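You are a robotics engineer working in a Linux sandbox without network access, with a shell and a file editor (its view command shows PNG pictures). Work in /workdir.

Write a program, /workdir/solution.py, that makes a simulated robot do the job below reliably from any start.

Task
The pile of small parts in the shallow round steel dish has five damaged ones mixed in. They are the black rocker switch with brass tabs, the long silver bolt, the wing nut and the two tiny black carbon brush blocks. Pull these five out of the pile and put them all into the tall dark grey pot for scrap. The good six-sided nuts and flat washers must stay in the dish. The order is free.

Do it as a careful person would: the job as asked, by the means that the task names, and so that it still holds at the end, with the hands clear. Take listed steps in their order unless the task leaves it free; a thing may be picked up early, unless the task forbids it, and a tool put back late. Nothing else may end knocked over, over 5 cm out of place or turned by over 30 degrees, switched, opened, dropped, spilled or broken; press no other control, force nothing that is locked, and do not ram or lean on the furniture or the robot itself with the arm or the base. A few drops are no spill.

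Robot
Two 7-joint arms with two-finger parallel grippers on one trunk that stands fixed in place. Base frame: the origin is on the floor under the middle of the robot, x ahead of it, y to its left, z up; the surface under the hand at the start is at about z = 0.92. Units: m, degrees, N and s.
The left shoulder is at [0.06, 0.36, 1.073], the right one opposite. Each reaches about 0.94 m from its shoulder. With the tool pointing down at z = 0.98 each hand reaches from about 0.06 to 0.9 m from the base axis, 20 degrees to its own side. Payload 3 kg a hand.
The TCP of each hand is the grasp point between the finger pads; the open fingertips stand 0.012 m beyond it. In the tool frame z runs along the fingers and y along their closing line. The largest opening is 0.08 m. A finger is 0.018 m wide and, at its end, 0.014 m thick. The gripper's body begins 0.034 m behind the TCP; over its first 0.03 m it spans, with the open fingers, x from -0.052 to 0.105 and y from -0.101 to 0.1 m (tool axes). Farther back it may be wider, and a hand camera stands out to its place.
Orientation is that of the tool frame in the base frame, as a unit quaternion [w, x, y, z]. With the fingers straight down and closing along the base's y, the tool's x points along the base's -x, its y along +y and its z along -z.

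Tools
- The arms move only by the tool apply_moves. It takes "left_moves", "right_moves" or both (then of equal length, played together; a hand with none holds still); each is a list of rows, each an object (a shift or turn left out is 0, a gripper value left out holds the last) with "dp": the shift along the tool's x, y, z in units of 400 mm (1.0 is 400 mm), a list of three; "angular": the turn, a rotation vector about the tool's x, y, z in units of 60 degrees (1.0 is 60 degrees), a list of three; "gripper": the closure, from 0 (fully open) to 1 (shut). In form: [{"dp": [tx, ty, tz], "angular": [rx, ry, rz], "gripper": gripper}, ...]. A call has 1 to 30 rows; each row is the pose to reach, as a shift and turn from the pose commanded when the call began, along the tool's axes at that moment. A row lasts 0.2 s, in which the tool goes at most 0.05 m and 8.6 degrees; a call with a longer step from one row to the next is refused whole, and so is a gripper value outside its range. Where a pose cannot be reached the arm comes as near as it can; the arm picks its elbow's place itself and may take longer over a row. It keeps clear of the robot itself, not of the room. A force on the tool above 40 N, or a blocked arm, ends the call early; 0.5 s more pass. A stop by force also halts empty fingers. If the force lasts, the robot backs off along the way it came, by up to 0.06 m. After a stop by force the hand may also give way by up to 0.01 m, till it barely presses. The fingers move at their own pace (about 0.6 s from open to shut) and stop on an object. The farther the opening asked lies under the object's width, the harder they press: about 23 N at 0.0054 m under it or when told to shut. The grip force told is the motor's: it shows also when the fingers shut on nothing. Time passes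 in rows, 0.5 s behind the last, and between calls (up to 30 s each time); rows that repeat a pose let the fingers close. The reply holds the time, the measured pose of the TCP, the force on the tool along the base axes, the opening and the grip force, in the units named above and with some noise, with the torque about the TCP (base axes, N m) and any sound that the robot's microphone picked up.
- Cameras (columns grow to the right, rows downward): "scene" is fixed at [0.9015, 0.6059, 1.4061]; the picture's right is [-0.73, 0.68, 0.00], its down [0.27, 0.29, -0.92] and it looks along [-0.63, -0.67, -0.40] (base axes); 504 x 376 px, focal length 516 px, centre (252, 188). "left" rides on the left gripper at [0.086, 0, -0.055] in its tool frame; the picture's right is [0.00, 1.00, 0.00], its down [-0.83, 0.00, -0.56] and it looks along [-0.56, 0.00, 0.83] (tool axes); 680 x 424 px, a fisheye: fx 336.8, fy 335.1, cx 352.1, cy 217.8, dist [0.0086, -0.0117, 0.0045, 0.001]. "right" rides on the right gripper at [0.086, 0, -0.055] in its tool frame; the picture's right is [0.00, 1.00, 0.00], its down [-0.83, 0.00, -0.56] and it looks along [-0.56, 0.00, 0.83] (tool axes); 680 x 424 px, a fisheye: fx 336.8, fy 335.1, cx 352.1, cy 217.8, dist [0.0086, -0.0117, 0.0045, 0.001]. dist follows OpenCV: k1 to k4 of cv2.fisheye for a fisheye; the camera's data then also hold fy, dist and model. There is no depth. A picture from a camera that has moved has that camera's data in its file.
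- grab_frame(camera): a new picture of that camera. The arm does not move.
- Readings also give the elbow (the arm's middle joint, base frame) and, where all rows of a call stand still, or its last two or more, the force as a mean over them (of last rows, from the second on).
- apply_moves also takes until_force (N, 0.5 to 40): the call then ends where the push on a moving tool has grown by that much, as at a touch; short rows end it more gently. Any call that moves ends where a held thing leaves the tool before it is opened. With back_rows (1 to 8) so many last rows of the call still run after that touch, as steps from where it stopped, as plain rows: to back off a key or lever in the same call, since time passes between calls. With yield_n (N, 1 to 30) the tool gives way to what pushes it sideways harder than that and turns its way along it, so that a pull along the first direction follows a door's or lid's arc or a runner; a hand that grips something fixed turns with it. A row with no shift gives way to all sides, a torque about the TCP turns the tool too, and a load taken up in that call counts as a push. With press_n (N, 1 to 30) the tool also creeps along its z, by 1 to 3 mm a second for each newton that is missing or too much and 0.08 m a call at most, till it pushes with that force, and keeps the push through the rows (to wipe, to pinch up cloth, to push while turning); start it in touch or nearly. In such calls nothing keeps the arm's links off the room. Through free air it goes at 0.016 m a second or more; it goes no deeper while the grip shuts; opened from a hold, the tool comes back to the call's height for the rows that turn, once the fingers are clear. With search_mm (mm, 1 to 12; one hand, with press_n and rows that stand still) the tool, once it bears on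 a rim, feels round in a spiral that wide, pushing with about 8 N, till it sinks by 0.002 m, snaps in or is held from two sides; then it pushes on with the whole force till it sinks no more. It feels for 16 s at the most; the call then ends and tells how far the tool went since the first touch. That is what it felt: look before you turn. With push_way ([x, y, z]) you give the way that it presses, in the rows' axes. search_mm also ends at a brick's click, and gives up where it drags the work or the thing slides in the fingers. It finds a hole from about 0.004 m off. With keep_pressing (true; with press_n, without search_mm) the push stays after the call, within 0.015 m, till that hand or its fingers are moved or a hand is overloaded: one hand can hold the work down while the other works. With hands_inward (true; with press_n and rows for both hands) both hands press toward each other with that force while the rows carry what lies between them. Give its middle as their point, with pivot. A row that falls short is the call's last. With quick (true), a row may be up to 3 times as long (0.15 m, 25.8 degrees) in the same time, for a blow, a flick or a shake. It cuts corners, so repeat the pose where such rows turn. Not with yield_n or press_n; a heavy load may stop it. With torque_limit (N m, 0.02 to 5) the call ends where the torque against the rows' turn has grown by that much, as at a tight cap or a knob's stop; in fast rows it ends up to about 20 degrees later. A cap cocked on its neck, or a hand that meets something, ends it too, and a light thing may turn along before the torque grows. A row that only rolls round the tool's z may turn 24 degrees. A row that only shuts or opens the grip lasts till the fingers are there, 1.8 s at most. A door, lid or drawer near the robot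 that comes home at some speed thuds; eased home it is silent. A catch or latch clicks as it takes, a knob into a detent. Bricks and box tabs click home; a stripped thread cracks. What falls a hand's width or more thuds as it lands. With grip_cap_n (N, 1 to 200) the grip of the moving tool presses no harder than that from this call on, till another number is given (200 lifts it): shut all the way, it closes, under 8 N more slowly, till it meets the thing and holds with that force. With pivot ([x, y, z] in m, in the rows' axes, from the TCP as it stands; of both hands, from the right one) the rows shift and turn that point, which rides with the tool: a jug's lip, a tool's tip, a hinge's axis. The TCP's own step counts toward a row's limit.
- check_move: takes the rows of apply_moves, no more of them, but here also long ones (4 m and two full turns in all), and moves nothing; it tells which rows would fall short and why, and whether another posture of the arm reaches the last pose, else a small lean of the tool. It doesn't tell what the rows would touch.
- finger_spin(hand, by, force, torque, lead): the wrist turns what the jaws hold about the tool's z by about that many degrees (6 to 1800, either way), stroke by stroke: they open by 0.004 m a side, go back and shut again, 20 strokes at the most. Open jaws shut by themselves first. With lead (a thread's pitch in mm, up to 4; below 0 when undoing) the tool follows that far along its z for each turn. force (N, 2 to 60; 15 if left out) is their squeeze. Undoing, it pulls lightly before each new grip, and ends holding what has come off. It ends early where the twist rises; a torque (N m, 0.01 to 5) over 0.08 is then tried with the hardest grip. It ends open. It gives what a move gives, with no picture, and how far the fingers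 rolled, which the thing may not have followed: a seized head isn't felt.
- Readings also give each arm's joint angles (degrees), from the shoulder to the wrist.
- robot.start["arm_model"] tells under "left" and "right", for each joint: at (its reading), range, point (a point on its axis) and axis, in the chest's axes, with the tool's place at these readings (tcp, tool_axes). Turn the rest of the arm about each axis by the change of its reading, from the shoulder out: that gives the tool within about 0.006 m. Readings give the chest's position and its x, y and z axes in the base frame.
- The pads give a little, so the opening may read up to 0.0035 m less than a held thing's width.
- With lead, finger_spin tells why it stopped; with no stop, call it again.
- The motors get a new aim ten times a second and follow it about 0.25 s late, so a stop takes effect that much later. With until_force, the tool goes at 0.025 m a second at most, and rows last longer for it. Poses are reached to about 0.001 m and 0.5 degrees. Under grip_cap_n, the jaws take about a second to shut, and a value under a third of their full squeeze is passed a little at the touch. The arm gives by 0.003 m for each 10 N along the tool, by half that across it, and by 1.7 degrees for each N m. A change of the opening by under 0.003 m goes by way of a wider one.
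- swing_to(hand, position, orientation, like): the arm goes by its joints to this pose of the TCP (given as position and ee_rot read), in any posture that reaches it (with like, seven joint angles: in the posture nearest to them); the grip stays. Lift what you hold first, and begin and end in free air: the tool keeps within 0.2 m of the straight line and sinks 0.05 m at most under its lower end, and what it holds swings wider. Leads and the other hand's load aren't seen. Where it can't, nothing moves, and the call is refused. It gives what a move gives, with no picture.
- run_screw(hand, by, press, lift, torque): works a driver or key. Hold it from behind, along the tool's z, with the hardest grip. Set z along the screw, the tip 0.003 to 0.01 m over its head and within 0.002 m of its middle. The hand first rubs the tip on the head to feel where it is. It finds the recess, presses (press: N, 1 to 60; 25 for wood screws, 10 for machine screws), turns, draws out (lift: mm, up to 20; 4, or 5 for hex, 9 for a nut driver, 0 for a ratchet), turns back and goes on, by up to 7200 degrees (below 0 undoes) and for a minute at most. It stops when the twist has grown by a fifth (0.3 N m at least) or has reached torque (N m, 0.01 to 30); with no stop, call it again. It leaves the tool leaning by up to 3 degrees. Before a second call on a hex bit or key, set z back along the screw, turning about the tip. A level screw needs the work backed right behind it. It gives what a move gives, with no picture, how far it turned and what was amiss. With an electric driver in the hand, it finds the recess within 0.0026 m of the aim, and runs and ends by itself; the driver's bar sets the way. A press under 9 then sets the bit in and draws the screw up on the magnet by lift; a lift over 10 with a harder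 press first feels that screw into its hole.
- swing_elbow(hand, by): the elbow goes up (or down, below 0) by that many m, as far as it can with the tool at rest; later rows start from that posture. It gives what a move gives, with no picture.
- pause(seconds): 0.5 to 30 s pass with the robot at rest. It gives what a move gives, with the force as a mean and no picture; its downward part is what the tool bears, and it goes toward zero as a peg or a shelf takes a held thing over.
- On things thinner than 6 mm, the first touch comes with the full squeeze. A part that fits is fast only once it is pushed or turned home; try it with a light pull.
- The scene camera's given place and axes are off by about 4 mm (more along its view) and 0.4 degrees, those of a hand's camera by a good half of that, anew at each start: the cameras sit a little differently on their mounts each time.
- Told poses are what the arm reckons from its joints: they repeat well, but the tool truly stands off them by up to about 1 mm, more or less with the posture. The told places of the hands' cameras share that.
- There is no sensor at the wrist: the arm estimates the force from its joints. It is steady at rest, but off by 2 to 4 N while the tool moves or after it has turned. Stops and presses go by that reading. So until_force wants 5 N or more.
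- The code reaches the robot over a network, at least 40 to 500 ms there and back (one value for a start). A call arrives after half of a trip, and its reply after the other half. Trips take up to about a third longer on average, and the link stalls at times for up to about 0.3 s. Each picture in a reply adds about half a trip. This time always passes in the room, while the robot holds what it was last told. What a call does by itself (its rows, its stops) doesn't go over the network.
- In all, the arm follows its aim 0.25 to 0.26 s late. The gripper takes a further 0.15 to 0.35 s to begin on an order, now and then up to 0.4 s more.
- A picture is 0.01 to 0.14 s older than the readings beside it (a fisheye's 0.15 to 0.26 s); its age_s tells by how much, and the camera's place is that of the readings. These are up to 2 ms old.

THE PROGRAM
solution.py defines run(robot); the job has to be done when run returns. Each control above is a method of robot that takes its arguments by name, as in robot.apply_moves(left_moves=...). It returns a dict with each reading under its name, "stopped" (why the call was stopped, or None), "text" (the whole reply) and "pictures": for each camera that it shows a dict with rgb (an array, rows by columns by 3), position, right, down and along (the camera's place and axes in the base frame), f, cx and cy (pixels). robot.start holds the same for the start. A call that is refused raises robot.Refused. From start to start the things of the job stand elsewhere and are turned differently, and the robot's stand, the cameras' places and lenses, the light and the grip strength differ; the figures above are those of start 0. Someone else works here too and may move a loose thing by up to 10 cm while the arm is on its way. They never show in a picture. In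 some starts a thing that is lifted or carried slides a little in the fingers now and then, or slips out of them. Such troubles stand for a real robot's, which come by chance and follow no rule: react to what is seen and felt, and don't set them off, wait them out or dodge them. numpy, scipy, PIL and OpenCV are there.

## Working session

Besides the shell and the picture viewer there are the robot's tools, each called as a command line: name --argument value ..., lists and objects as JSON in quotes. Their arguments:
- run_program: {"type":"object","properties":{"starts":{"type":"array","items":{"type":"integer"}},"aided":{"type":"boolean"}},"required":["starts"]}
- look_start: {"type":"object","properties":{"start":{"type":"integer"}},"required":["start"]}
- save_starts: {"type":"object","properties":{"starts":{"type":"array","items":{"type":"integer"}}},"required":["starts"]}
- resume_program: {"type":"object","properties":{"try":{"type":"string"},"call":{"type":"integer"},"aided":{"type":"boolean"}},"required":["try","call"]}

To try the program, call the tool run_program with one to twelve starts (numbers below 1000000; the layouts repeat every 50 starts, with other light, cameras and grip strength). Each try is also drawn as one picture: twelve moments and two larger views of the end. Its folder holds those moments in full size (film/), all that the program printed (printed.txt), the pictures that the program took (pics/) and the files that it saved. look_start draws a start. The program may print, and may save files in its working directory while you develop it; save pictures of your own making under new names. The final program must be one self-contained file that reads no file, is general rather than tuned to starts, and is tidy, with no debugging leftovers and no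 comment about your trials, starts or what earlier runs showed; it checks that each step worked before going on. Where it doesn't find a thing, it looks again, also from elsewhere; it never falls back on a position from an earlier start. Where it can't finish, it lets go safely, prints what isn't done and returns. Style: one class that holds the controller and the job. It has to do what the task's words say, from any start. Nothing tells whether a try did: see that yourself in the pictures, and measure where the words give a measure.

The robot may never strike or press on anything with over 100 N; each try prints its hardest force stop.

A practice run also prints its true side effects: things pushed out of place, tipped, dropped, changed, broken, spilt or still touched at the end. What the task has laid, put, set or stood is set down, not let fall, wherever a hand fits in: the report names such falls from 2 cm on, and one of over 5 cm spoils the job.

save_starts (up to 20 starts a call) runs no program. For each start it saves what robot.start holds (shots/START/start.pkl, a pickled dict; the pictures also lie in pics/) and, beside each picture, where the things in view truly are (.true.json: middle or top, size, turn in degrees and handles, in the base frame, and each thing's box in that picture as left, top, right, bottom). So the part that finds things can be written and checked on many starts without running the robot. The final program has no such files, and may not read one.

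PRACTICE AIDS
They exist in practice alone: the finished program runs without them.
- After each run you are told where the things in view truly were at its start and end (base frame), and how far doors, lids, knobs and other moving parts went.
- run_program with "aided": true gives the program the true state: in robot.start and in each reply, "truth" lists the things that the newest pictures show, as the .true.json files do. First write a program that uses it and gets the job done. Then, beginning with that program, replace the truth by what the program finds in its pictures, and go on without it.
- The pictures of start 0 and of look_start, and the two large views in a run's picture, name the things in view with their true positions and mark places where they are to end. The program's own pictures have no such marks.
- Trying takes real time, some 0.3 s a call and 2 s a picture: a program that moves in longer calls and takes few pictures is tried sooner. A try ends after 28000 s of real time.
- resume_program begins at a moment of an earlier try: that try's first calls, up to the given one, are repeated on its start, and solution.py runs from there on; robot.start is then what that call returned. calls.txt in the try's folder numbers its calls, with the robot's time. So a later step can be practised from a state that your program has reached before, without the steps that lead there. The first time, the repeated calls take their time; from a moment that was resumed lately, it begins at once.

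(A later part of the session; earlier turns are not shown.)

```bash
cd /workdir; ls; wc -l src/*.py; cat mkdev.sh; cat src/a_head.py
```

```text
M.pkl
__pycache__
base.py
bench
cal.py
cal005.pkl
cal006.pkl
cam.py
collect.py
data
dev.py
dims.json
ev.py
eye.py
feat.pkl
fitdim.py
found.pkl
layouts.npy
m1.py
m2.py
mk.py
mkdev.sh
models.pkl
ov.py
pics
plan.py
pv.py
ring.py
runs
shots
show.py
solution.py
src
src_v1
start0
t1.py
t10.py
t11.py
t2.py
t3.py
t4.py
t5.py
t6.py
t7.py
t8.py
t9.py
tl.py
truth.py
v
work.py
  202 src/a_head.py
  363 src/b_eye.py
  255 src/c_plan.py
  381 src/d_job.py
  146 src/e_dev.py
    2 src/e_run.py
 1349 total
#!/bin/bash
# usage: mkdev.sh "cfg" | mkdev.sh final
cd /workdir
cat src/a_head.py src/b_eye.py src/c_plan.py src/d_job.py src/e_run.py > work.py
if [ "$1" = final ]; then cp work.py solution.py; else
(cat src/a_head.py src/b_eye.py src/c_plan.py src/d_job.py; sed "s/__CFG__/$1/" src/e_dev.py) > solution.py; fi
python3 -m py_compile solution.py && wc -l solution.py
"""Picks the five damaged parts out of the steel dish and puts them into the scrap pot.

The hand camera views the dish from six sides and solid models of the parts are fitted to these
pictures. The safest grip among the neighbours is searched for, the part is taken with guarded moves
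and let go deep in the pot. Everything is looked at anew before the next part.
Lengths are in millimetres and angles in degrees, in the base frame.
"""
import itertools
from collections import Counter
from types import SimpleNamespace

import cv2
import numpy as np
from scipy.optimize import least_squares
from scipy.spatial import ConvexHull
from scipy.spatial.transform import Rotation

F = np.float32

# The bench, the dish and the pot. Each vessel shows as circles, given by radius and height.
BENCH, FLOOR, DISH_RIM, POT_RIM = 920.0, 934.0, 961.5, 1015.0
FLOOR_RADIUS, WALL_SLOPE, DISH_RADIUS, POT_BORE, POT_RADIUS = 62.0, 0.33, 75.0, 42.0, 48.0
CIRCLES = {'dish': [(63.3, FLOOR), (74.5, 961.0)], 'pot': [(47.4, 1013.0), (44.5, 1013.0)]}
WALLS = {'dish': [(58.0, BENCH), (72.5, DISH_RIM)], 'pot': [(45.0, BENCH), (45.0, POT_RIM)]}

# The robot.
DOWN = np.diag([-1.0, 1.0, -1.0])
SIDES = {'left': 1, 'right': -1}
TIP, HALF_FINGER, FINGER_END, PALM = 12.3, 9.0, 14.5, 46.0
FIRST_FINGER_ROW = 305
TRAVEL = 1040.0
TOUCH, PRESS = 9, 5
SLANTED = 25.0
CRAMPED, HOPELESS, DETOUR = 0.9, 3.5, 0.5
DRAG, SLIDE = 12.0, 42.0

# The parts: how many are scrap, how many poses are tried, and the fit that is sure or just worth a try.
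PLAIN, BLACK, BRASS, RED, THREAD = range(5)
SCRAP = Counter({'switch': 1, 'brush': 2, 'bolt': 1, 'wing nut': 1})
GOOD, HEAVY = ('nut', 'washer'), ('bolt', 'wing nut')
SEEDS = {'switch': 25000, 'brush': 25000, 'bolt': 30000, 'wing nut': 40000, 'nut': 8000, 'washer': 4000}
SURE = {'switch': 0.2, 'brush': 0.22, 'bolt': 0.26, 'wing nut': 0.3, 'nut': 0.38, 'washer': 0.38}
LEAST = {'switch': 0.1, 'brush': 0.08, 'bolt': 0.13, 'wing nut': 0.16, 'nut': 0.24, 'washer': 0.22}


def unit(vector):
    return vector / np.linalg.norm(vector, axis=-1, keepdims=True)


def apart(a, b):
    """Level distance between points."""
    return np.hypot(a[..., 0] - b[..., 0], a[..., 1] - b[..., 1])


def changed(thing, **fields):
    return SimpleNamespace(**{**vars(thing), **fields})


def ramp(value, low, high):
    return np.clip((value - low) / (high - low), 0, 1)


def blur(image, sigma):
    return cv2.GaussianBlur(image, (0, 0), sigma)


def box(x, y, z):
    return np.array(list(itertools.product(x, y, z)), float)


def turned(profile, sides):
    """Points of a body of revolution; the profile lists radius and height."""
    angles = np.arange(sides) * 2 * np.pi / sides
    return np.array([[r * np.cos(a), r * np.sin(a), z] for r, z in profile for a in angles])


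# ---- Solid models of the parts ----

def shapes():
    """Each part as a list of painted convex solids."""
    def brush(length, cap):
        bends = np.array([[2.3, 0, length], [3.8, 0, cap[2] - 0.3], [6.5, 0, cap[2] + 1.2]])
        wire = 0.6 * np.vstack([np.eye(3), -np.eye(3)])
        return [(BLACK, box([-3.9, 3.9], [-3, 3], [0, length])),
                (BRASS, box([-1.7, 1.7], [-1.9, 1.9], [-1.5, 1.5]) + cap),
                *[(PLAIN, np.vstack([bends[i] + wire, bends[i + 1] + wire])) for i in (0, 1)]]

    def ring(foot, top, sides, bore, height):
        return [(PLAIN, turned([(foot, 0), (top, height)], sides)),
                (PLAIN, turned([(bore, -0.2), (bore, height + 0.2)], 16))]

    leaf = turned([(0.55, 0), (0.9, 0.25), (1, 0.55), (0.8, 0.85), (0.35, 1)], 8) * [3.6, 1.8, 18]
    wing = Rotation.from_euler('y', 42, degrees=True).apply(leaf) + [5.5, 0, 4]
    return {
        'switch': [(BLACK, box([-16, 16], [-8.7, 8.7], [0, 13.3])),
                   (BRASS, box([-27, -15], [-3, 3], [9.1, 10])), (BRASS, box([15, 27], [-3, 3], [9.1, 10])),
                   (RED, np.vstack([box([-5.7], [-8, -12], [2, 11]), box([5.6], [-8, -13.7], [2, 11])]))],
        'long brush': brush(10, [8, 0, 13.2]),
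        'short brush': brush(5.6, [8.4, 0, 13]),
        'bolt': [(PLAIN, turned([(9.8, 0), (9.8, 6.2)], 6)), (THREAD, turned([(4.7, 6), (4.7, 57)], 16))],
        'wing nut': ring(7.9, 6.3, 16, 3.6, 8) + [(PLAIN, wing), (PLAIN, wing * [-1, 1, 1])],
        'nut': ring(9.7, 9.7, 6, 4.2, 7.7),
        'washer': ring(11.8, 11.8, 24, 6.1, 1.6),
    }


def sample_solid(hull, paint, rng):
    """Edge points (place, direction, both normals, length, paint) and face points (place, normal, paint)."""
    edges, skin = [], []
    for face, (triangle, neighbours) in enumerate(zip(hull.simplices, hull.neighbors)):
        normal, vertex = hull.equations[face, :3], hull.points[triangle]
        area = np.linalg.norm(np.cross(vertex[1] - vertex[0], vertex[2] - vertex[0])) / 2
        for share in rng.dirichlet([1, 1, 1], int(area / 2 + rng.random())):
            skin.append([*share @ vertex, *normal, paint])
        for k, other in enumerate(neighbours):
            start, line, beyond = vertex[k - 1], vertex[k - 2] - vertex[k - 1], hull.equations[other, :3]
            if other > face and normal @ beyond < 0.999:
                length = np.linalg.norm(line)
                count = int(length / 1.5) + 1
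                for share in (np.arange(count) + 0.5) / count:
                    edges.append([*(start + share * line), *line / length, *normal, *beyond, length / count, paint])
    return np.array(edges, F), np.array(skin, F).reshape(-1, 7)


def pinch_sites(skin, planes, mass, size):
    """Places where a solid has two opposite faces: middle, direction, width and how poor a grip they give."""
    rate = -skin[:, 3:6] @ planes[:, :3].T
    depth = np.where(rate > 0.01, -(skin[:, :3] @ planes[:, :3].T + planes[:, 3]) / rate.clip(0.01), np.inf)
    width, far = depth.min(1), planes[depth.argmin(1), :3]
    middle = skin[:, :3] - skin[:, 3:6] * width[:, None] / 2
    facing = -(far * skin[:, 3:6]).sum(1)
    flaw = size / 3000 * np.linalg.norm(middle - mass, axis=1) + 2 * (1 - facing) + 0.25 * (skin[:, 6] == BRASS)
    sites = np.column_stack([middle, unit(skin[:, 3:6] - far), width, flaw])
    return sites[(facing > 0.88) & (width > 2) & (width < 25)]


def view_index(way):
    """Numbers the directions from which a model can be seen."""
    return (way * 4 + 4.5).astype(int) @ [81, 9, 1]


def appearance(edges, skin, planes):
    """For every direction of view: short strokes along the visible edges, and visible points with their paint."""
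    def pick(weight, count):
        total = np.cumsum(weight)
        return np.searchsorted(total, (np.arange(count) * 0.618034 % 1 + 1e-6) * total[-1])

    points = np.vstack([edges[:, :3], skin[:, :3]])
    heights = [points @ plane[:, :3].T + plane[:, 3] + 0.1 for plane in planes]
    paints = [paint for paint in np.unique(skin[:, 6]) if paint != PLAIN]
    one, two = edges[:, 6:9], edges[:, 9:12]
    outline, patches, coats = np.zeros((729, 96, 2, 3), F), np.zeros((729, 36, 3), F), np.zeros((729, 36), int)
    for index, cell in enumerate(itertools.product(range(-4, 5), repeat=3)):
        if not 3.1 < np.linalg.norm(cell) < 4.9:
            continue
        way = unit(np.array(cell) + [0.01, 0.02, 0.03]).astype(F)
        shown = np.ones(len(points), bool)
        for plane, height in zip(planes, heights):
            rate = plane[:, :3] @ way
            reach = -height / rate
            shown &= reach[:, rate > 0].min(1) < np.maximum(reach[:, rate < 0].max(1), 0)
        weight = np.where((one @ way) * (two @ way) < 0, 1, 0.6 * ((one * two).sum(1) < 0.6))
        length = edges[:, 12] * np.linalg.norm(np.cross(edges[:, 3:6], way), axis=1)
        chosen = edges[pick(weight * shown[:len(edges)] * length, 96)]
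        # A polished shank shows by its glint, which is narrower than the shank.
        chosen[::2, :2] *= np.where((chosen[::2, 13:] == THREAD) & (np.abs(chosen[::2, 5:6]) > 0.9), 0.55, 1)
        outline[index] = np.stack([chosen[:, :3], chosen[:, :3] + chosen[:, 3:6]], 1)
        if paints:
            weight = shown[len(edges):] * (skin[:, 3:6] @ way).clip(0) * (skin[:, 6] != PLAIN)
            for paint in paints:
                weight[skin[:, 6] == paint] /= weight[skin[:, 6] == paint].sum() + 1
            chosen = skin[pick(weight, 36)]
            patches[index], coats[index] = chosen[:, :3], chosen[:, 6]
    return dict(outline=outline, patches=patches if paints else None, coats=coats)


def build_model(name, solids, rng):
    """All that is needed to recognise a part and to grip it, about the middle of its bounding box."""
    corners = np.vstack([points for _, points in solids])
    middle = (corners.min(0) + corners.max(0)) / 2
    whole = ConvexHull(corners - middle)
    hulls = [ConvexHull(points - middle) for _, points in solids]
    planes = [np.unique(hull.equations.round(3), axis=0).astype(F) for hull in hulls]
    mass = np.average([hull.points.mean(0) for hull in hulls], 0, [hull.volume for hull in hulls])
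    edges, skins = zip(*(sample_solid(hull, paint, rng) for hull, (paint, _) in zip(hulls, solids)))
    size = np.linalg.norm(whole.points, axis=1).max()
    sites = [pinch_sites(skin, plane, mass, size) for skin, plane, hull, (paint, _) in zip(skins, planes, hulls, solids)
             if hull.volume > 25 and paint != RED]
    edges, skin = np.vstack(edges), rng.permutation(np.vstack(skins))[:600]
    rests = Rotation.concatenate([Rotation.align_vectors([[0, 0, -1]], [plane[:3]])[0]
                                  for triangle, plane in zip(whole.simplices, whole.equations)
                                  if np.linalg.solve((whole.points[triangle] - mass).T, plane[:3]).min() > -1e-6])
    lean = rng.normal(size=(6000, 3)) * [1, 1, 0] * rng.choice([0, 0, 0.15, 0.5], (6000, 1))
    turns = (Rotation.from_rotvec(rng.uniform(0, 2 * np.pi, (6000, 1)) * [0, 0, 1]) * Rotation.from_rotvec(lean)
             * rests[rng.integers(len(rests), size=6000)])
    feet = np.vstack([whole.points[whole.vertices], skin[:20, :3]]).astype(F)
    return SimpleNamespace(
        kind='brush' if 'brush' in name else name, solids=[hull.points for hull in hulls], planes=planes, edges=edges,
        skin=skin[:, :3], sites=rng.permutation(np.vstack(sites)).astype(F), feet=feet, rests=rests,
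        turns=turns.as_matrix().astype(F), size=size, **appearance(edges, skin, planes))
```

```bash
cd /workdir; cat src/b_eye.py
```

```text
# ---- Pictures ----

def camera(picture, mount):
    """Place and axes of the camera, corrected by the shift and turn of its mount."""
    axes = np.array([picture['right'], picture['down'], picture['along']], float)
    origin = np.array(picture['position']) * 1000 + mount[:3] @ axes
    return origin, Rotation.from_rotvec(mount[3:]).as_matrix() @ axes


def top_down(picture, mount, centre, half, cell):
    """The picture redrawn on the level plane through centre, and where it shows that plane."""
    origin, axes = camera(picture, mount)
    steps = np.arange(-half, half, cell, dtype=F)
    x, y = np.meshgrid(centre[0] + steps, centre[1] + steps, indexing='ij')
    ray = (np.stack([x, y, np.full_like(x, centre[2])], -1) - origin) @ axes.T
    side = np.hypot(ray[..., 0], ray[..., 1]) + 1e-9
    angle = np.arctan2(side, ray[..., 2])
    bent = angle * np.polyval([*picture['dist'][::-1], 1], angle ** 2) / side
    u = (picture['f'] * bent * ray[..., 0] + picture['cx']).astype(F)
    v = (picture['fy'] * bent * ray[..., 1] + picture['cy']).astype(F)
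    seen = (u > 2) & (u < picture['rgb'].shape[1] - 3) & (v > 2) & (v < FIRST_FINGER_ROW)
    return cv2.remap(picture['rgb'].astype(F), u, v, cv2.INTER_CUBIC, borderMode=cv2.BORDER_REPLICATE), seen


def calibrate(pictures, dish):
    """The mount for which the wood grain around the dish lies at the same place in all pictures."""
    half, patch, slack = 190, 20, 10
    far = patch + slack
    grains, pairs, spots = [], [], []
    for picture in pictures:
        image, seen = top_down(picture, np.zeros(6), [*dish, BENCH], half, 1.0)
        grey = np.log(image.mean(-1).clip(0) + 10)
        wood = cv2.circle(seen.astype(np.uint8), (half, half), 85, 0, -1)
        grains.append((blur(grey, 1) - blur(grey, 5), cv2.erode(wood, np.ones((2 * patch + 1,) * 2))))
    for (i, (a, in_a)), (j, (b, in_b)) in itertools.combinations(enumerate(grains), 2):
        for r, c in itertools.product(range(far, 2 * half - far, patch), repeat=2):
            if not (in_a[r, c] and in_b[r, c]):
                continue
            fit = cv2.matchTemplate(b[r - far:r + far + 1, c - far:c + far + 1],
                                    a[r - patch:r + patch + 1, c - patch:c + patch + 1], cv2.TM_CCOEFF_NORMED)
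            y, x = np.unravel_index(fit.argmax(), fit.shape)
            if fit[y, x] < 0.5 or not (0 < y < 2 * slack and 0 < x < 2 * slack):
                continue
            before, after = fit[[y - 1, y], [x, x - 1]], fit[[y + 1, y], [x, x + 1]]
            sharpness = 2 * fit[y, x] - before - after
            if sharpness.min() > 0.02:
                spot = np.array([r, c]) - half + dish
                pairs.append((i, j))
                spots.append([[*spot, BENCH], [*(spot + [y, x] + (after - before) / 2 / sharpness - slack), BENCH]])
    if len(pairs) < 20:
        return np.zeros(6)
    origin, axes = (np.array(a)[np.array(pairs)] for a in zip(*(camera(p, np.zeros(6)) for p in pictures)))
    rays = np.einsum('nkij,nkj->nki', axes, np.array(spots) - origin)

    def misfit(mount):
        start = origin + mount[:3] @ axes
        way = np.einsum('nki,nkij->nkj', rays @ Rotation.from_rotvec(mount[3:]).as_matrix(), axes)
        hit = start[..., :2] + way[..., :2] * (BENCH - start[..., 2:]) / way[..., 2:]
        gap = (hit[:, 0] - hit[:, 1]).ravel() / 0.4
        return np.r_[np.sign(gap) * np.sqrt(np.log1p(gap ** 2 / 2) / 2), mount[:3] / 2.5, mount[3:] / 0.004]

    return least_squares(misfit, np.zeros(6), x_scale=[1, 1, 1, 0.005, 0.005, 0.005]).x


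def make_view(picture, mount, centre, half, cell):
    """A top-down picture with its edges (complex: strength and doubled direction) and its likeness to each paint."""
    image, seen = top_down(picture, mount, centre, half, cell)
    soft = blur(image, 1.1)
    tensor = (((cv2.Sobel(soft, -1, 0, 1) + 1j * cv2.Sobel(soft, -1, 1, 0)) / 8) ** 2).mean(-1)
    steep = np.sqrt(np.abs(tensor))
    across = np.sqrt(tensor) / (steep + 1e-6)
    rows, columns = np.indices(steep.shape, F)
    crest = seen.copy()
    for step in (across, -across):
        crest &= steep >= cv2.remap(steep, columns + step.imag, rows + step.real, cv2.INTER_LINEAR)
    sharp = (steep - 0.7 * blur(steep, 4)).clip(0)
    edge = -crest.astype(F) * sharp / (sharp + 1.6) * across ** 2
    r, g, b = np.moveaxis(blur(image, 0.7).clip(0), -1, 0)
    yellow = (g - b) / (g + 25)
    backdrop = cv2.medianBlur((yellow * 200 + 100).clip(0, 255).astype(np.uint8), 51) / 200 - 0.5
    brass, red = ramp(yellow - backdrop, 0.1, 0.28), ramp((r - g) / (r + 25), 0.25, 0.45)
    black = ramp((r + g + b) / 3, 150, 80) * (1 - brass) * (1 - red)
    thread = ramp(blur(np.abs(image.mean(-1) - blur(image.mean(-1), 1.5)), 2.5), 1.5, 7)
    paint = np.stack([0 * r, black, brass, red, thread], -1) * seen[..., None]
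    view = SimpleNamespace(origin=camera(picture, mount)[0].astype(F), corner=np.subtract(centre[:2], half).astype(F),
                           level=centre[2], cell=cell, edge=edge.astype(np.complex64), paint=paint.astype(F), seen=seen)
    spread(view)
    return view


def spread(view):
    """Smears the edges and paints out, once widely and once narrowly, so that near misses score too."""
    view.maps = []
    for sigma in (3.5, 1.2):
        edge = blur(view.edge.view(F).reshape(*view.edge.shape, 2), sigma) * F(2.5 * sigma)
        paint = np.stack([blur(view.paint[..., k], sigma * 0.7) for k in range(5)], -1)
        view.maps.append((edge.view(np.complex64).ravel(), paint.ravel()))


def pixels(view, points):
    grow = (view.origin[2] - F(view.level)) / F(view.cell) / np.maximum(view.origin[2] - points[..., 2], F(5))
    shift = (view.origin[:2] - view.corner) / F(view.cell)
    return (points[..., 0] - view.origin[0]) * grow + shift[0], (points[..., 1] - view.origin[1]) * grow + shift[1]


def flat_index(view, u, v):
    size = len(view.edge)
    return (u + F(0.5)).astype(np.int32).clip(0, size - 1) * size + (v + F(0.5)).astype(np.int32).clip(0, size - 1)


def find_vessel(name, pictures, mount, near, reach):
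    """The middle of the dish or pot within reach of a place, and how well the worst picture bears it out."""
    rim = turned(CIRCLES[name], 60).astype(F)
    radial = -unit(rim[:, :2]).view(np.complex64).ravel().conj() ** 2
    best = np.array([*near[:2], 0], F)
    for cell, step, span in ((1.5, 3, reach), (0.6, 0.6, 5)):
        ticks = np.arange(-span, span + step / 2, step)
        spots = best + box(ticks, ticks, [0]).astype(F)
        fits, shares = np.zeros((2, len(pictures), len(spots)))
        for i, picture in enumerate(pictures):
            view = make_view(picture, mount, best + [0, 0, rim[:, 2].mean()], span + 100, cell)
            index = flat_index(view, *pixels(view, spots[:, None] + rim))
            fits[i], shares[i] = (view.maps[1][0][index] * radial).real.mean(1), view.seen.ravel()[index].mean(1)
        total = fits.sum(0) / shares.sum(0).clip(0.5)
        best = spots[total.argmax()]
    middle = np.average(spots[:, :2], 0, (total - 0.85 * total.max()).clip(0) + 1e-9)
    return middle, (fits / shares.clip(0.5))[:, total.argmax()].min()


# ---- Fitting the models to the pictures ----

def seen_from(view, turn, place):
    return view_index(np.einsum('ni,nij->nj', unit(view.origin - place), turn))


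def match(model, turn, place, views, level, count):
    """How well each pose of the model agrees with the edges and paints in the views, as far as they show it."""
    turn, place = turn.astype(F), place.astype(F)
    back = turn.transpose(0, 2, 1).copy()
    total, in_sight = np.zeros((2, len(place)), F)
    for view in views:
        edge, paint = view.maps[level]
        side = seen_from(view, turn, place)
        u, v = pixels(view, model.outline[side, :count].reshape(len(place), -1, 3) @ back + place[:, None])
        du, dv = u[:, 1::2] - u[:, ::2], v[:, 1::2] - v[:, ::2]
        index = flat_index(view, u[:, ::2], v[:, ::2])
        found, shown = edge[index], view.seen.ravel()[index].mean(1, dtype=F)
        total += ((found.real * (du * du - dv * dv) + found.imag * 2 * du * dv) / (du * du + dv * dv + F(1e-6))).mean(1)
        in_sight += shown
        if model.patches is not None:
            index = flat_index(view, *pixels(view, model.patches[side, :count // 2] @ back + place[:, None]))
            total += 0.5 * (paint[index * 5 + model.coats[side, :count // 2]].mean(1) - 0.8 * shown)
    return (total + 0.03 * (in_sight - len(views))) / in_sight.clip(len(views) / 2.5)


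def ground(points, dish):
    """Height of the bench or the dish under the points."""
    radius = apart(points, dish)
    return np.where(radius < DISH_RADIUS, (FLOOR + (radius - FLOOR_RADIUS) / WALL_SLOPE).clip(FLOOR, DISH_RIM), BENCH)


def lay_down(model, spots, dish, rng):
    """Random poses in which the part could have come to rest over these spots."""
    turn = model.turns[rng.integers(len(model.turns), size=len(spots))]
    feet = model.feet[::len(model.feet) // 20 + 1] @ turn.transpose(0, 2, 1).copy()
    height = (ground(feet[..., :2] + spots[:, None].astype(F), dish) - feet[..., 2]).max(1)
    return turn, np.column_stack([spots, height + rng.choice([0, 0, 0, 2.5], len(spots))]).astype(F)


def shake(model, turn, place, copies, step, rng):
    """Each pose itself, followed by copies of it that are shifted and turned at random."""
    kick = rng.normal(size=(len(place), copies, 6)) * step * (rng.random((len(place), copies, 6)) < 0.7)
    kick[:, 0] = 0
    kick = kick.reshape(-1, 6)
    return (Rotation.from_rotvec(kick[:, 3:] * 1.6 / model.size).as_matrix() @ turn.repeat(copies, 0),
            place.repeat(copies, 0) + kick[:, :3])


def align(model, turn, place, views, count, spreads, free=np.ones(6)):
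    """Slides every pose onto the nearest edges in the views by damped least squares."""
    turn, place = turn.astype(F), place.astype(F)
    probes = np.arange(-3, 4, dtype=F)[:, None, None]
    for sigma in spreads:
        offsets = probes * F(0.7 * sigma)
        normal = np.zeros((len(place), 7, 7), F)
        for view in views:
            strokes = model.outline[seen_from(view, turn, place), :count].reshape(len(place), -1, 3)
            arm = strokes @ turn.transpose(0, 2, 1).copy()
            u, v = pixels(view, arm + place[:, None])
            du, dv = u[:, 1::2] - u[:, ::2], v[:, 1::2] - v[:, ::2]
            length = np.sqrt(du * du + dv * dv) + F(1e-6)
            nu, nv = -dv / length, du / length
            found = view.maps[1][0][flat_index(view, u[:, ::2] + offsets * nu, v[:, ::2] + offsets * nv)]
            weight = (found.real * (nv * nv - nu * nu) - found.imag * (2 * nu * nv)).clip(0) ** 2
            weight *= np.exp(-probes ** 2 / 6)
            total = weight.sum(0) + F(1e-6)
            gap = (weight * offsets).sum(0) / total * F(view.cell)
            away = arm[:, ::2] + place[:, None] - view.origin
            nz = -(nu * away[..., 0] + nv * away[..., 1]) / away[..., 2]
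            x, y, z = np.moveaxis(arm[:, ::2] / F(model.size / 2), -1, 0)
            rows = np.stack([nu, nv, nz, y * nz - z * nv, z * nu - x * nz, x * nv - y * nu, gap], 1)
            rows *= np.sqrt(total / (total + F(0.25)))[:, None]
            normal += rows @ rows.transpose(0, 2, 1) / (count * len(views))
        step = 1.4 * np.linalg.solve(normal[:, :6, :6] * np.outer(free, free) + 0.002 * np.eye(6),
                                     normal[:, :6, 6:] * free[:, None])[..., 0]
        turn = (Rotation.from_rotvec(step[:, 3:] / (model.size / 2)).as_matrix() @ turn).astype(F)
        place = (place + step[:, :3]).astype(F)
    return turn, place, match(model, turn, place, views, 1, count)


def best_apart(turn, place, score, count, crowd):
    """The best poses, but no more than crowd of them on any one spot."""
    order = np.argsort(-score)[:count * 30]
    room, kept = np.full(len(order), crowd), []
    for i, spot in enumerate(place[order]):
        if room[i] > 0 and len(kept) < count:
            kept.append(order[i])
            room -= np.abs(place[order, :2] - spot[:2]).max(1) < 5
    return turn[kept], place[kept]


def search(model, views, centre, radius, dish, earlier, rng):
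    """Likely poses of the model within a circle, from a coarse random search and from the parts seen earlier."""
    count, pool = SEEDS[model.kind], []
    spots = centre + radius * np.sqrt(rng.random((count, 1))) * unit(rng.normal(size=(count, 2)))
    for keep, crowd in ((200, 8), (50, 4), (250, 32)):
        for chunk in np.array_split(spots, count // 2000 + 1):
            turn, place = lay_down(model, chunk, dish, rng)
            score = match(model, turn, place, views[::2], 0, 20)
            good = np.argsort(-score)[:len(chunk) // 6]
            turn, place = turn[good], place[good]
            pool.append((turn, place, score[good] + match(model, turn, place, views[1::2], 0, 28)))
        turn, place = best_apart(*map(np.concatenate, zip(*pool)), keep, crowd)
        spots = place[rng.integers(len(place), size=count), :2] + rng.normal(size=(count, 2)) * (1.5 + model.size / 12)
    for step in (2, 1.5, 1):
        turn, place = shake(model, turn, place, 10, step, rng)
        best = match(model, turn, place, views, 0, 24).reshape(-1, 10).argmax(1) + np.arange(0, len(place), 10)
        turn, place = turn[best], place[best]
    turn, place = best_apart(*align(model, turn, place, views, 32, [4, 4, 3, 3, 2]), 40, 5)
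    turn, place = best_apart(*align(model, turn, place, views, 64, [3, 2, 2, 1.5]), 12, 1)
    for part in earlier:
        if part.model is model:
            turn, place = np.vstack([turn, part.turn[None]]), np.vstack([place, part.place])
    turn, place = shake(model, turn, place, 8, 1.5, rng)
    turn, place = best_apart(*align(model, turn, place, views, 48, [3, 3, 2, 2, 1.5]), 14, 2)
    poses = zip(*align(model, turn, place, views, 96, [1.5, 1.5, 1, 1, 1]))
    return [SimpleNamespace(kind=model.kind, model=model, turn=t, place=p, score=s) for t, p, s in poses]


def placed(part, points):
    return points @ part.turn.T + part.place


def implausible(part, dish):
    """How much speaks against a pose that floats, is sunk in, or has a nut or washer standing high."""
    feet = placed(part, part.model.feet)
    under = ground(part.place, dish)
    gap = (feet[:, 2] - np.minimum(ground(feet, dish), under + 4)).min()
    height = feet[:, 2].max() - min(under, FLOOR)
    return 0.03 * max(0, -gap - 2) + 0.012 * max(0, gap - 3) + 0.008 * max(0, height - 10) * (part.kind in GOOD)


def overlaps(a, b):
    distance = np.linalg.norm(a.place - b.place)
    if distance > a.model.size + b.model.size:
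        return False
    deep = 0.2 if 'washer' in (a.kind, b.kind) else 1.0
    for one, two in ((a, b), (b, a)):
        local = (placed(two, two.model.skin[:200]) - one.place) @ one.turn
        depth = -np.min([(local @ plane[:, :3].T + plane[:, 3]).max(-1) for plane in one.model.planes], 0)
        if (depth > deep).mean() > 0.08:
            return True
    return distance < 3.5 and a.kind == b.kind


def settle(part, views, dish):
    """Lays a part that nearly rests on one of its faces onto that face, if the views agree."""
    downs = part.model.rests.inv().apply([0, 0, -1]) @ part.turn.T
    down = downs[downs[:, 2].argmin()]
    if down[2] < -np.cos(np.radians(14)):
        turn = Rotation.align_vectors([[0, 0, -1]], [down])[0].as_matrix() @ part.turn
        (turn,), (place,), (score,) = align(part.model, turn[None], part.place[None], views, 96,
                                            [2, 1.5, 1.5, 1, 1, 1], np.array([1, 1, 1, 0, 0, 1]))
        feet = part.model.feet @ turn.T + place
        if score > part.score - 0.025 and abs((feet[:, 2] - ground(feet, dish)).min()) < 1.5:
            part.turn, part.place = turn, place


def hide_behind(view, name, middle):
    """Takes out of a view what the wall of the dish or the pot hides."""
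    ground_plan = np.moveaxis(np.indices(view.seen.shape), 0, -1) * view.cell + view.corner
    heights = np.linspace(view.level, WALLS[name][1][1], 8)
    radii = np.interp(heights, *np.transpose(WALLS[name])[::-1])
    beyond = [apart(ground_plan + (view.origin[:2] - ground_plan) * (z - view.level) / (view.origin[2] - view.level), middle)
              - radius for z, radius in zip(heights, radii)]
    hidden = (np.min(beyond, 0) < 4) & (np.max(beyond, 0) > -4)
    view.seen[hidden], view.edge[hidden], view.paint[hidden] = False, 0, 0


def erase_dish(view, dish):
    """Takes the circles of the dish out of a view."""
    rows, columns = np.indices(view.edge.shape)
    for radius, height in CIRCLES['dish']:
        (u, v), (beside, _) = (pixels(view, np.array([dish[0] + step, dish[1], height])) for step in (0, 1))
        offset = (rows - u + 1j * (columns - v) + 1e-6) / (beside - u)
        band = np.abs(np.abs(offset) - radius + 0.4) < 2.1
        along = (view.edge * np.conj(offset) ** 2).real < -0.6 * np.abs(view.edge * offset ** 2)
        view.edge[band & along] = 0
        view.paint[band, THREAD] *= 0.4
    spread(view)


def erase_part(view, part):
    """Takes what a part explains out of a view."""
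    def drawn(points):
        return np.stack(pixels(view, placed(part, points))[::-1], -1).round().astype(np.int32)

    point, end = np.moveaxis(part.model.outline[seen_from(view, part.turn[None], part.place[None])[0]], 1, 0)
    stroke = (end - point) * part.model.size / 14
    lines, body = np.zeros((2, *view.edge.shape), np.uint8)
    cv2.polylines(lines, drawn(np.stack([point - stroke, point + stroke], 1)), False, 1, 4)
    for solid in part.model.solids:
        cv2.fillConvexPoly(body, cv2.convexHull(drawn(solid)), 1)
    body = cv2.dilate(body, np.ones((5, 5))) > 0
    view.edge[lines > 0] = 0
    view.edge[body] *= 0.6
    view.paint[body, THREAD] *= 0.6
    if part.kind in ('switch', 'brush'):
        view.paint[body, BRASS:RED + 1] *= 0.2
    spread(view)


def find_parts(models, views, centre, radius, dish, expected, earlier, rng):
    """Explains the views part by part, the clearest first; a faint fit is only taken for a part that is expected."""
    found = []

    def wanted(kind, limit):
        return kind in GOOD or sum(part.kind == kind for part in found) < limit[kind]

    for view in views:
        erase_dish(view, dish)
    for bar, limit in ((SURE, SCRAP), (LEAST, expected)):
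        pool = [part for model in models if wanted(model.kind, limit)
                for part in search(model, views, centre, radius, dish, earlier, rng)]
        for part in pool:
            part.doubt = implausible(part, dish)
        while True:
            pool = [part for part in pool if part.score - part.doubt > bar[part.kind] and wanted(part.kind, limit)
                    and not any(overlaps(part, other) for other in found)]
            if not pool:
                break
            pool.sort(key=lambda part: part.score - part.doubt - SURE[part.kind] + (part.kind == 'switch'))
            best = pool.pop()
            settle(best, views, dish)
            best.score -= best.doubt
            found.append(best)
            for view in views:
                erase_part(view, best)
            for part in pool:
                part.score = match(part.model, part.turn[None], part.place[None], views, 1, 96)[0]
    return found
```

```bash
cd /workdir; cat src/c_plan.py
```

```text
# ---- Planning grips ----

def tool_axes(angles):
    """The tool's axes as columns, for yaw, pitch and roll counted from fingers straight down."""
    return Rotation.from_euler('ZYX', angles, degrees=True).as_matrix() @ DOWN


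def shoulder(hand):
    return np.array([60, 360 * SIDES[hand], 1073.0])


def bearing(hand, point):
    x, y = np.subtract(point[:2], shoulder(hand)[:2])
    return np.degrees(np.arctan2(y, x))


def easy_yaw(hand, point):
    """The yaw at which the last wrist joint is in the middle of its range."""
    return bearing(hand, point) - 50 * SIDES[hand]


def spare_reach(hand, tcp, axes):
    """By how much the wrist could be farther from the shoulder."""
    return 795 - np.linalg.norm(tcp - 215 * axes[..., 2] - shoulder(hand), axis=-1)


def clear_height(angles):
    """The height of the TCP at which the hand, leaning as it does, passes over the pot."""
    return TRAVEL + 120 * (tool_axes(angles)[:2, 2] ** 2).sum()


def finger_thickness(height):
    return FINGER_END + (height - 27).clip(0, 9) * 0.95 + (height - 36).clip(0, 9) * 0.4


def hand_gap(x, y, height, opening):
    """Distance of points, given across the tool and by their height over the fingertips, from the whole hand."""
    fingers = [np.abs(x) - HALF_FINGER, np.abs(y) - opening / 2 - finger_thickness(height), -height]
    palm = [np.abs(x) - 11 - height / 4, np.abs(y) - 106, PALM - 3 - height]
    camera_arm = [np.abs(x - 29) - 87, np.abs(y) - 22, PALM + 5 - height]
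    return np.min([np.max(block, 0) for block in (fingers, palm, camera_arm)], 0)


def in_dish(part, dish):
    return apart(part.place, dish) < DISH_RADIUS and part.place[2] > FLOOR - 1


def ground_gap(points, dish, inside):
    """Distance of points from the dish's floor and wall, or else from the bench and the dish's outer side."""
    z = points[..., 2]
    outward = apart(points, dish) - FLOOR_RADIUS - WALL_SLOPE * (z - FLOOR)
    floor, wall = (FLOOR, -outward) if inside else (BENCH, outward - 5)
    return np.minimum(z - floor - 0.5, np.maximum(wall, z - DISH_RIM - 1))


def relief(part):
    """The edge points of a part that a finger can meet from above: place, normal of the flatter face, paint."""
    edges = part.model.edges
    one, two = edges[:, 6:9] @ part.turn.T, edges[:, 9:12] @ part.turn.T
    points = np.column_stack([placed(part, edges[:, :3]), np.where(one[:, 2:] > two[:, 2:], one, two), edges[:, 13]])
    points = points[points[:, 5] > -0.3]
    points = points[np.argsort(-points[:, 2])]
    return points[np.unique((points[:, :3] // 1.5).astype(int), axis=0, return_index=True)[1]].astype(F)


def surroundings(part, bench):
    """All that a grip on the part, or a touch on it, has to reckon with."""
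    own, sites = relief(part), part.model.sites.copy()
    others = np.vstack([relief(other) for other in bench.others] + [own[own[:, 6] == RED]])
    others = np.vstack([others[apart(others, part.place) < part.model.size + 35], np.zeros(7)])
    sites[:, :3], sites[:, 3:6] = placed(part, sites[:, :3]), sites[:, 3:6] @ part.turn.T
    sites = sites[np.argsort(np.abs(sites[:, 5]).clip(0.6), kind='stable')[:200]]
    rims = turned([(DISH_RADIUS - 2, DISH_RIM)], 90) + [*bench.dish, 0]
    wall = turned([(POT_RADIUS + 2, z) for z in np.linspace(BENCH + 5, POT_RIM, 5)], 40) + [*bench.pot, 0]
    rims = np.vstack([rims, wall[apart(wall, part.place) < 170]])
    return SimpleNamespace(part=part, own=own, others=others, sites=sites, rims=rims, inside=in_dish(part, bench.dish),
                           dish=bench.dish, hand=bench.hand, tried=bench.tried)


def risk(gap, scale):
    """Is 1 where a gap just closes, fades as it widens and grows steadily where things overlap."""
    return np.where(gap > 0, np.exp(-gap.clip(0) / scale), 1 - gap / scale)


def hand_poses(rows):
    """Unpacks rows that hold the point midway between the fingertips, yaw, pitch, roll, the opening, and the slant
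    of the way down along the closing line, by which a finger can follow the wall of the dish."""
    axes = tool_axes(rows[:, 3:6])
    ways = (axes * [1, 1, -1]).transpose(2, 0, 1)
    frames = np.concatenate([ways, -(ways * rows[:, :3]).sum(-1, keepdims=True)], -1).astype(F)
    return SimpleNamespace(tips=rows[:, :3], angles=rows[:, 3:6], axes=axes, frames=frames,
                           half=rows[:, 6:7].astype(F) / 2, slant=rows[:, 7:].astype(F))


def local(poses, points):
    """The points by their x and y across the tool and by their height over the fingertips, for each pose."""
    return poses.frames @ np.vstack([points[:, :3].T, np.ones(len(points))]).astype(F)


def landing_risk(x, beside, height):
    """The risk that a finger comes down on any of some points, which lie that far beside its way."""
    return risk(np.maximum(np.maximum(np.abs(x) - HALF_FINGER, beside), 1.5 - 2 * height).min(1) - 0.4, 0.9)


def rate_poses(poses, scene, shut):
    """The risk that the arm falls short, or that the hand meets anything but the part as it goes down and shuts."""
    tips, axes, half, slant = poses.tips, poses.axes, poses.half, poses.slant
    x, y, height = local(poses, scene.others)
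    drift = slant * height.clip(0, SLANTED) / 2
    across = np.abs(y - drift)
    terms = {'others': landing_risk(x, np.maximum(across - half - finger_thickness(height), shut - across) - np.abs(drift), height)}

    # A finger may just graze the dish; the rest of the hand keeps off the rims and the bench.
    corners = box([-HALF_FINGER, HALF_FINGER], [-1, 1], [0]) * np.hstack([half * 0 + 1, half + FINGER_END, half])[:, None]
    corners = tips[:, None] + corners @ axes.transpose(0, 2, 1)
    at_rim = corners + (axes[:, None, :, 1] * slant[:, None] - axes[:, None, :, 2]) * (DISH_RIM - corners[..., 2:]).clip(0, SLANTED)
    gaps = [ground_gap(corners, scene.dish, scene.inside) + 0.9, ground_gap(at_rim, scene.dish, scene.inside)]
    terms['ground'] = risk(np.hstack(gaps).min(1), 0.5)
    body = np.vstack([box([-20, 20], [-103, 103], [-PALM]), box([-55, 112], [-19, 19], [-PALM - 8])])
    x, y, height = local(poses, scene.rims)
    gaps = [hand_gap(x, y - slant * height.clip(0, SLANTED) / 2, height, 2 * half).min(1) - 1,
            (body @ axes[:, 2].T).min(0) + tips[:, 2] - BENCH - 22]
    terms['rims'] = risk(np.min(gaps, 0), 0.9)

    # Upright poses within easy reach come first, and none that has been tried already.
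    yaw = poses.angles[:, 0]
    twist = np.abs((yaw - easy_yaw(scene.hand, scene.part.place) + 180) % 360 - 180)
    terms['lean'] = 0.12 * ((poses.angles[:, 1:] / 25) ** 2).sum(1) + 0.1 * np.abs(slant[:, 0])
    terms['arm'] = 0.0002 * twist + risk(145 - twist, 3) + risk(spare_reach(scene.hand, tips - TIP * axes[..., 2], axes), 4)
    terms['tried'] = sum(0.6 * np.exp(-((tips - old[:3]) ** 2).sum(1) / 16 - 6 * np.sin(np.radians(yaw - old[3])) ** 2)
                         for old in scene.tried) + 0 * yaw
    return terms


def rate_grips(rows, scene):
    """The risk of each grip, with the least and the greatest width that the fingers may meet."""
    poses = hand_poses(rows)
    half, closing = poses.half, poses.frames[1, :, :3]

    # The pads have to cover two opposite faces and meet them squarely.
    x, y, height = local(poses, scene.sites)
    covered = np.minimum(HALF_FINGER - np.abs(x), np.minimum(height, 22 - height))
    hold = 1.3 * risk(covered, 1.3) + 5 * (1 - np.abs(closing @ scene.sites[:, 3:6].T)) + scene.sites[:, 7]
    width = scene.sites[hold.argmin(1), 6]
    terms = {'hold': hold.min(1)}

    # The fingers have to pass the part itself; they may glance off steep faces.
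    x, y, height = local(poses, scene.own)
    passing = y - poses.slant * height.clip(0, SLANTED)
    glancing = 6 * (closing @ scene.own[:, 3:6].T * np.sign(passing) - 0.5).clip(0)
    terms['entry'] = landing_risk(x, np.maximum(half - np.abs(passing) + glancing, np.abs(passing) - half - FINGER_END), height)

    # The part should lie midway between them, and go into the pot together with them.
    between = (np.abs(x) < HALF_FINGER + 1.2) & (height > -1.2)
    low, high = np.where(between, y, 50).min(1), np.where(between, y, -50).max(1)
    span = np.maximum(high - low, width)
    terms['fit'] = risk(rows[:, 6] - span - 1.2, 0.7) + 0.09 * (span - width) + 0.002 * (rows[:, 6] - width)
    terms['push'] = 0.025 * (np.maximum(high, -low) - half[:, 0]).clip(0) + 0.004 * np.abs(high + low)
    terms['bulk'] = risk(72 - np.maximum(y.max(1), half[:, 0] + 18) - np.maximum(-y.min(1), half[:, 0] + 18), 3)
    terms.update(rate_poses(poses, scene, width[:, None] / 2))
    scene.terms = terms
    return sum(terms.values()), width, span


def rate_drags(rows, scene, way):
    """The risk of each pose for setting the fingertips on top of the part and drawing it along the way."""
    poses = hand_poses(rows)
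    x, y, height = local(poses, scene.own)
    covered = np.minimum(HALF_FINGER - np.abs(x), FINGER_END - np.abs(y))
    contact = 0.6 * risk(covered, 2) + 0.5 * np.abs(height) + 0.015 * apart(scene.own, scene.part.place)
    terms = {'contact': contact.min(1) + 0.5 * np.where(covered > -1, height, 0).max(1).clip(0) + rows[:, 6]}
    terms.update(rate_poses(poses, scene, poses.half))
    ends = rate_poses(hand_poses(rows + np.pad(way, (0, 5))), scene, poses.half)
    terms['end'] = ends['ground'] + ends['rims'] + ends['arm']
    scene.terms = terms
    return sum(terms.values())


def least_risky(rate, rows, rng):
    """Improves the best of these rows, spread over all yaws, by random steps and returns the winner."""
    cost = rate(rows)
    for keep, tries, steps in ((72, 8, [1.5] * 10), (24, 16, [1] * 10), (6, 48, [0.7, 0.7, 0.5, 0.4, 0.3, 0.2, 0.2])):
        order = np.argsort(cost)
        sector = rows[order, 3] % 360 // 30
        crowding = np.log(np.tril(sector[:, None] == sector).sum(1))
        rows = rows[order[np.argsort(cost[order] + 0.02 * keep * crowding)[:keep]]]
        for step in steps:
            kick = rng.normal(size=(keep, tries, 9)) * step * (rng.random((keep, tries, 9)) < 0.4)
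            kick[:, 0] = 0
            shift, pads = kick[..., :3] * [1.5, 1, 1], kick[..., 3:5]
            shift[..., 1] += pads.mean(-1)
            shift = shift @ tool_axes(rows[:, 3:6]).transpose(0, 2, 1)
            trials = rows[:, None] + np.dstack([shift, kick[..., 5:8] * 4, np.diff(pads), kick[..., 8] * 0.1])
            trials[..., 4:] = trials[..., 4:].clip([-40, -35, 0, -0.4], [40, 35, 50, 0.4])
            costs = rate(trials.reshape(-1, 8)).reshape(keep, tries)
            rows, cost = trials[np.arange(keep), costs.argmin(1)], costs.min(1)
    return rows[cost.argmin()]


def plan_grip(part, bench, rng, count=3000):
    """The grip of least risk on a part."""
    scene = surroundings(part, bench)
    seeds = scene.sites[rng.integers(len(scene.sites), size=count)]
    x, y, z = (seeds[:, 3:6] * rng.choice([-1, 1], (count, 1))).T
    angles = np.column_stack([np.degrees(np.arctan2(-x, y)) + rng.normal(0, 5, count),
                              rng.normal(0, 15, count) * rng.integers(2, size=count),
                              np.degrees(np.arcsin(z.clip(-0.6, 0.6))) * rng.uniform(0.4, 1, count)])
    tips = seeds[:, :3] + np.einsum('nij,nj->ni', tool_axes(angles), rng.uniform([-8, -3, 1.5], [8, 3, 8], (count, 3)))
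    rows = np.column_stack([tips, angles, seeds[:, 6] + rng.uniform(3, 9, count), rng.choice([-0.3, 0, 0, 0.3], count)])
    row = least_risky(lambda rows: rate_grips(rows, scene)[0], rows, rng)
    (cost,), (width,), (span,) = rate_grips(row[None], scene)
    return SimpleNamespace(action='fetch', part=part, row=row, cost=cost, width=width, span=span, terms=scene.terms)


def plan_drag(part, bench, rng, count=3000):
    """How the shut fingers can draw a cramped part to the place nearby where it gives the best grip."""
    scene, ways = surroundings(part, bench), turned([(DRAG, 0)], 12)
    costs = [plan_grip(changed(part, place=part.place + way), bench, rng).cost for way in ways]
    way = ways[np.argmin(costs)]
    angles = np.column_stack([rng.uniform(-180, 180, count), rng.normal(0, [10, 4], (count, 2))])
    tops = scene.own[np.argsort(-scene.own[:, 2])[rng.integers(len(scene.own) // 2, size=count)], :3]
    tips = tops + np.einsum('nij,nj->ni', tool_axes(angles), rng.uniform(-1, 1, (count, 3)) * [HALF_FINGER, FINGER_END, 0])
    row = least_risky(lambda rows: rate_drags(rows, scene, way), np.hstack([tips, angles, np.zeros((count, 2))]), rng)
    cost = DETOUR + min(costs) + rate_drags(row[None], scene, way)[0]
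    return SimpleNamespace(action='drag', part=part, row=row, cost=cost, way=way, terms=scene.terms, costs=np.array(costs))


def plan_slide(part, bench, rng):
    """How the pot, held by its wall, can be slid away from a part without getting far from where it stood."""
    ways = turned([(SLIDE, 0)], 12) - [*bench.slid, 0]
    costs = [plan_grip(part, changed(bench, pot=place), rng).cost + risk(apart(place, bench.dish) - DISH_RADIUS - POT_RADIUS, 3)
             if apart(place, part.place) > apart(bench.pot, part.place) + 10 else np.inf for place in bench.pot + ways[:, :2]]
    angles = [easy_yaw(bench.hand, bench.pot), 0, 0]
    wall = [*bench.pot, POT_RIM - 15] - SIDES[bench.hand] * tool_axes(angles)[:, 1] * (POT_BORE + POT_RADIUS) / 2
    return SimpleNamespace(action='slide', part=part, row=np.r_[wall, angles, 26, 0], cost=DETOUR + min(costs),
                           way=ways[np.argmin(costs)], terms={}, costs=np.array(costs))


def plan_release(load, opening, axes):
    """Where the TCP goes, from the middle of the pot's mouth, to be as deep as fingers and load safely fit.

    The load is given as points in the tool frame.
    """
    heights = np.arange(0, PALM + 1)
    fingers = np.array([[x, side * (opening / 2 + thickness), TIP - height] for x in (-HALF_FINGER, HALF_FINGER)
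                        for side in (-1, 1) for height, thickness in zip(heights, finger_thickness(heights))])
    points = (np.vstack([load, fingers]) @ axes.T).astype(F)
    deepest = min(PALM - TIP - 4 - 60 * np.hypot(*axes[:2, 2]), POT_RIM - BENCH - 30 + points[:, 2].min())
    for depth in np.arange(deepest, -TIP, -1):
        middle, radius = cv2.minEnclosingCircle(points[points[:, 2] < depth + 2, :2])
        if radius < POT_BORE - 4.5:
            break
    return np.array([-middle[0], -middle[1], -depth])
```

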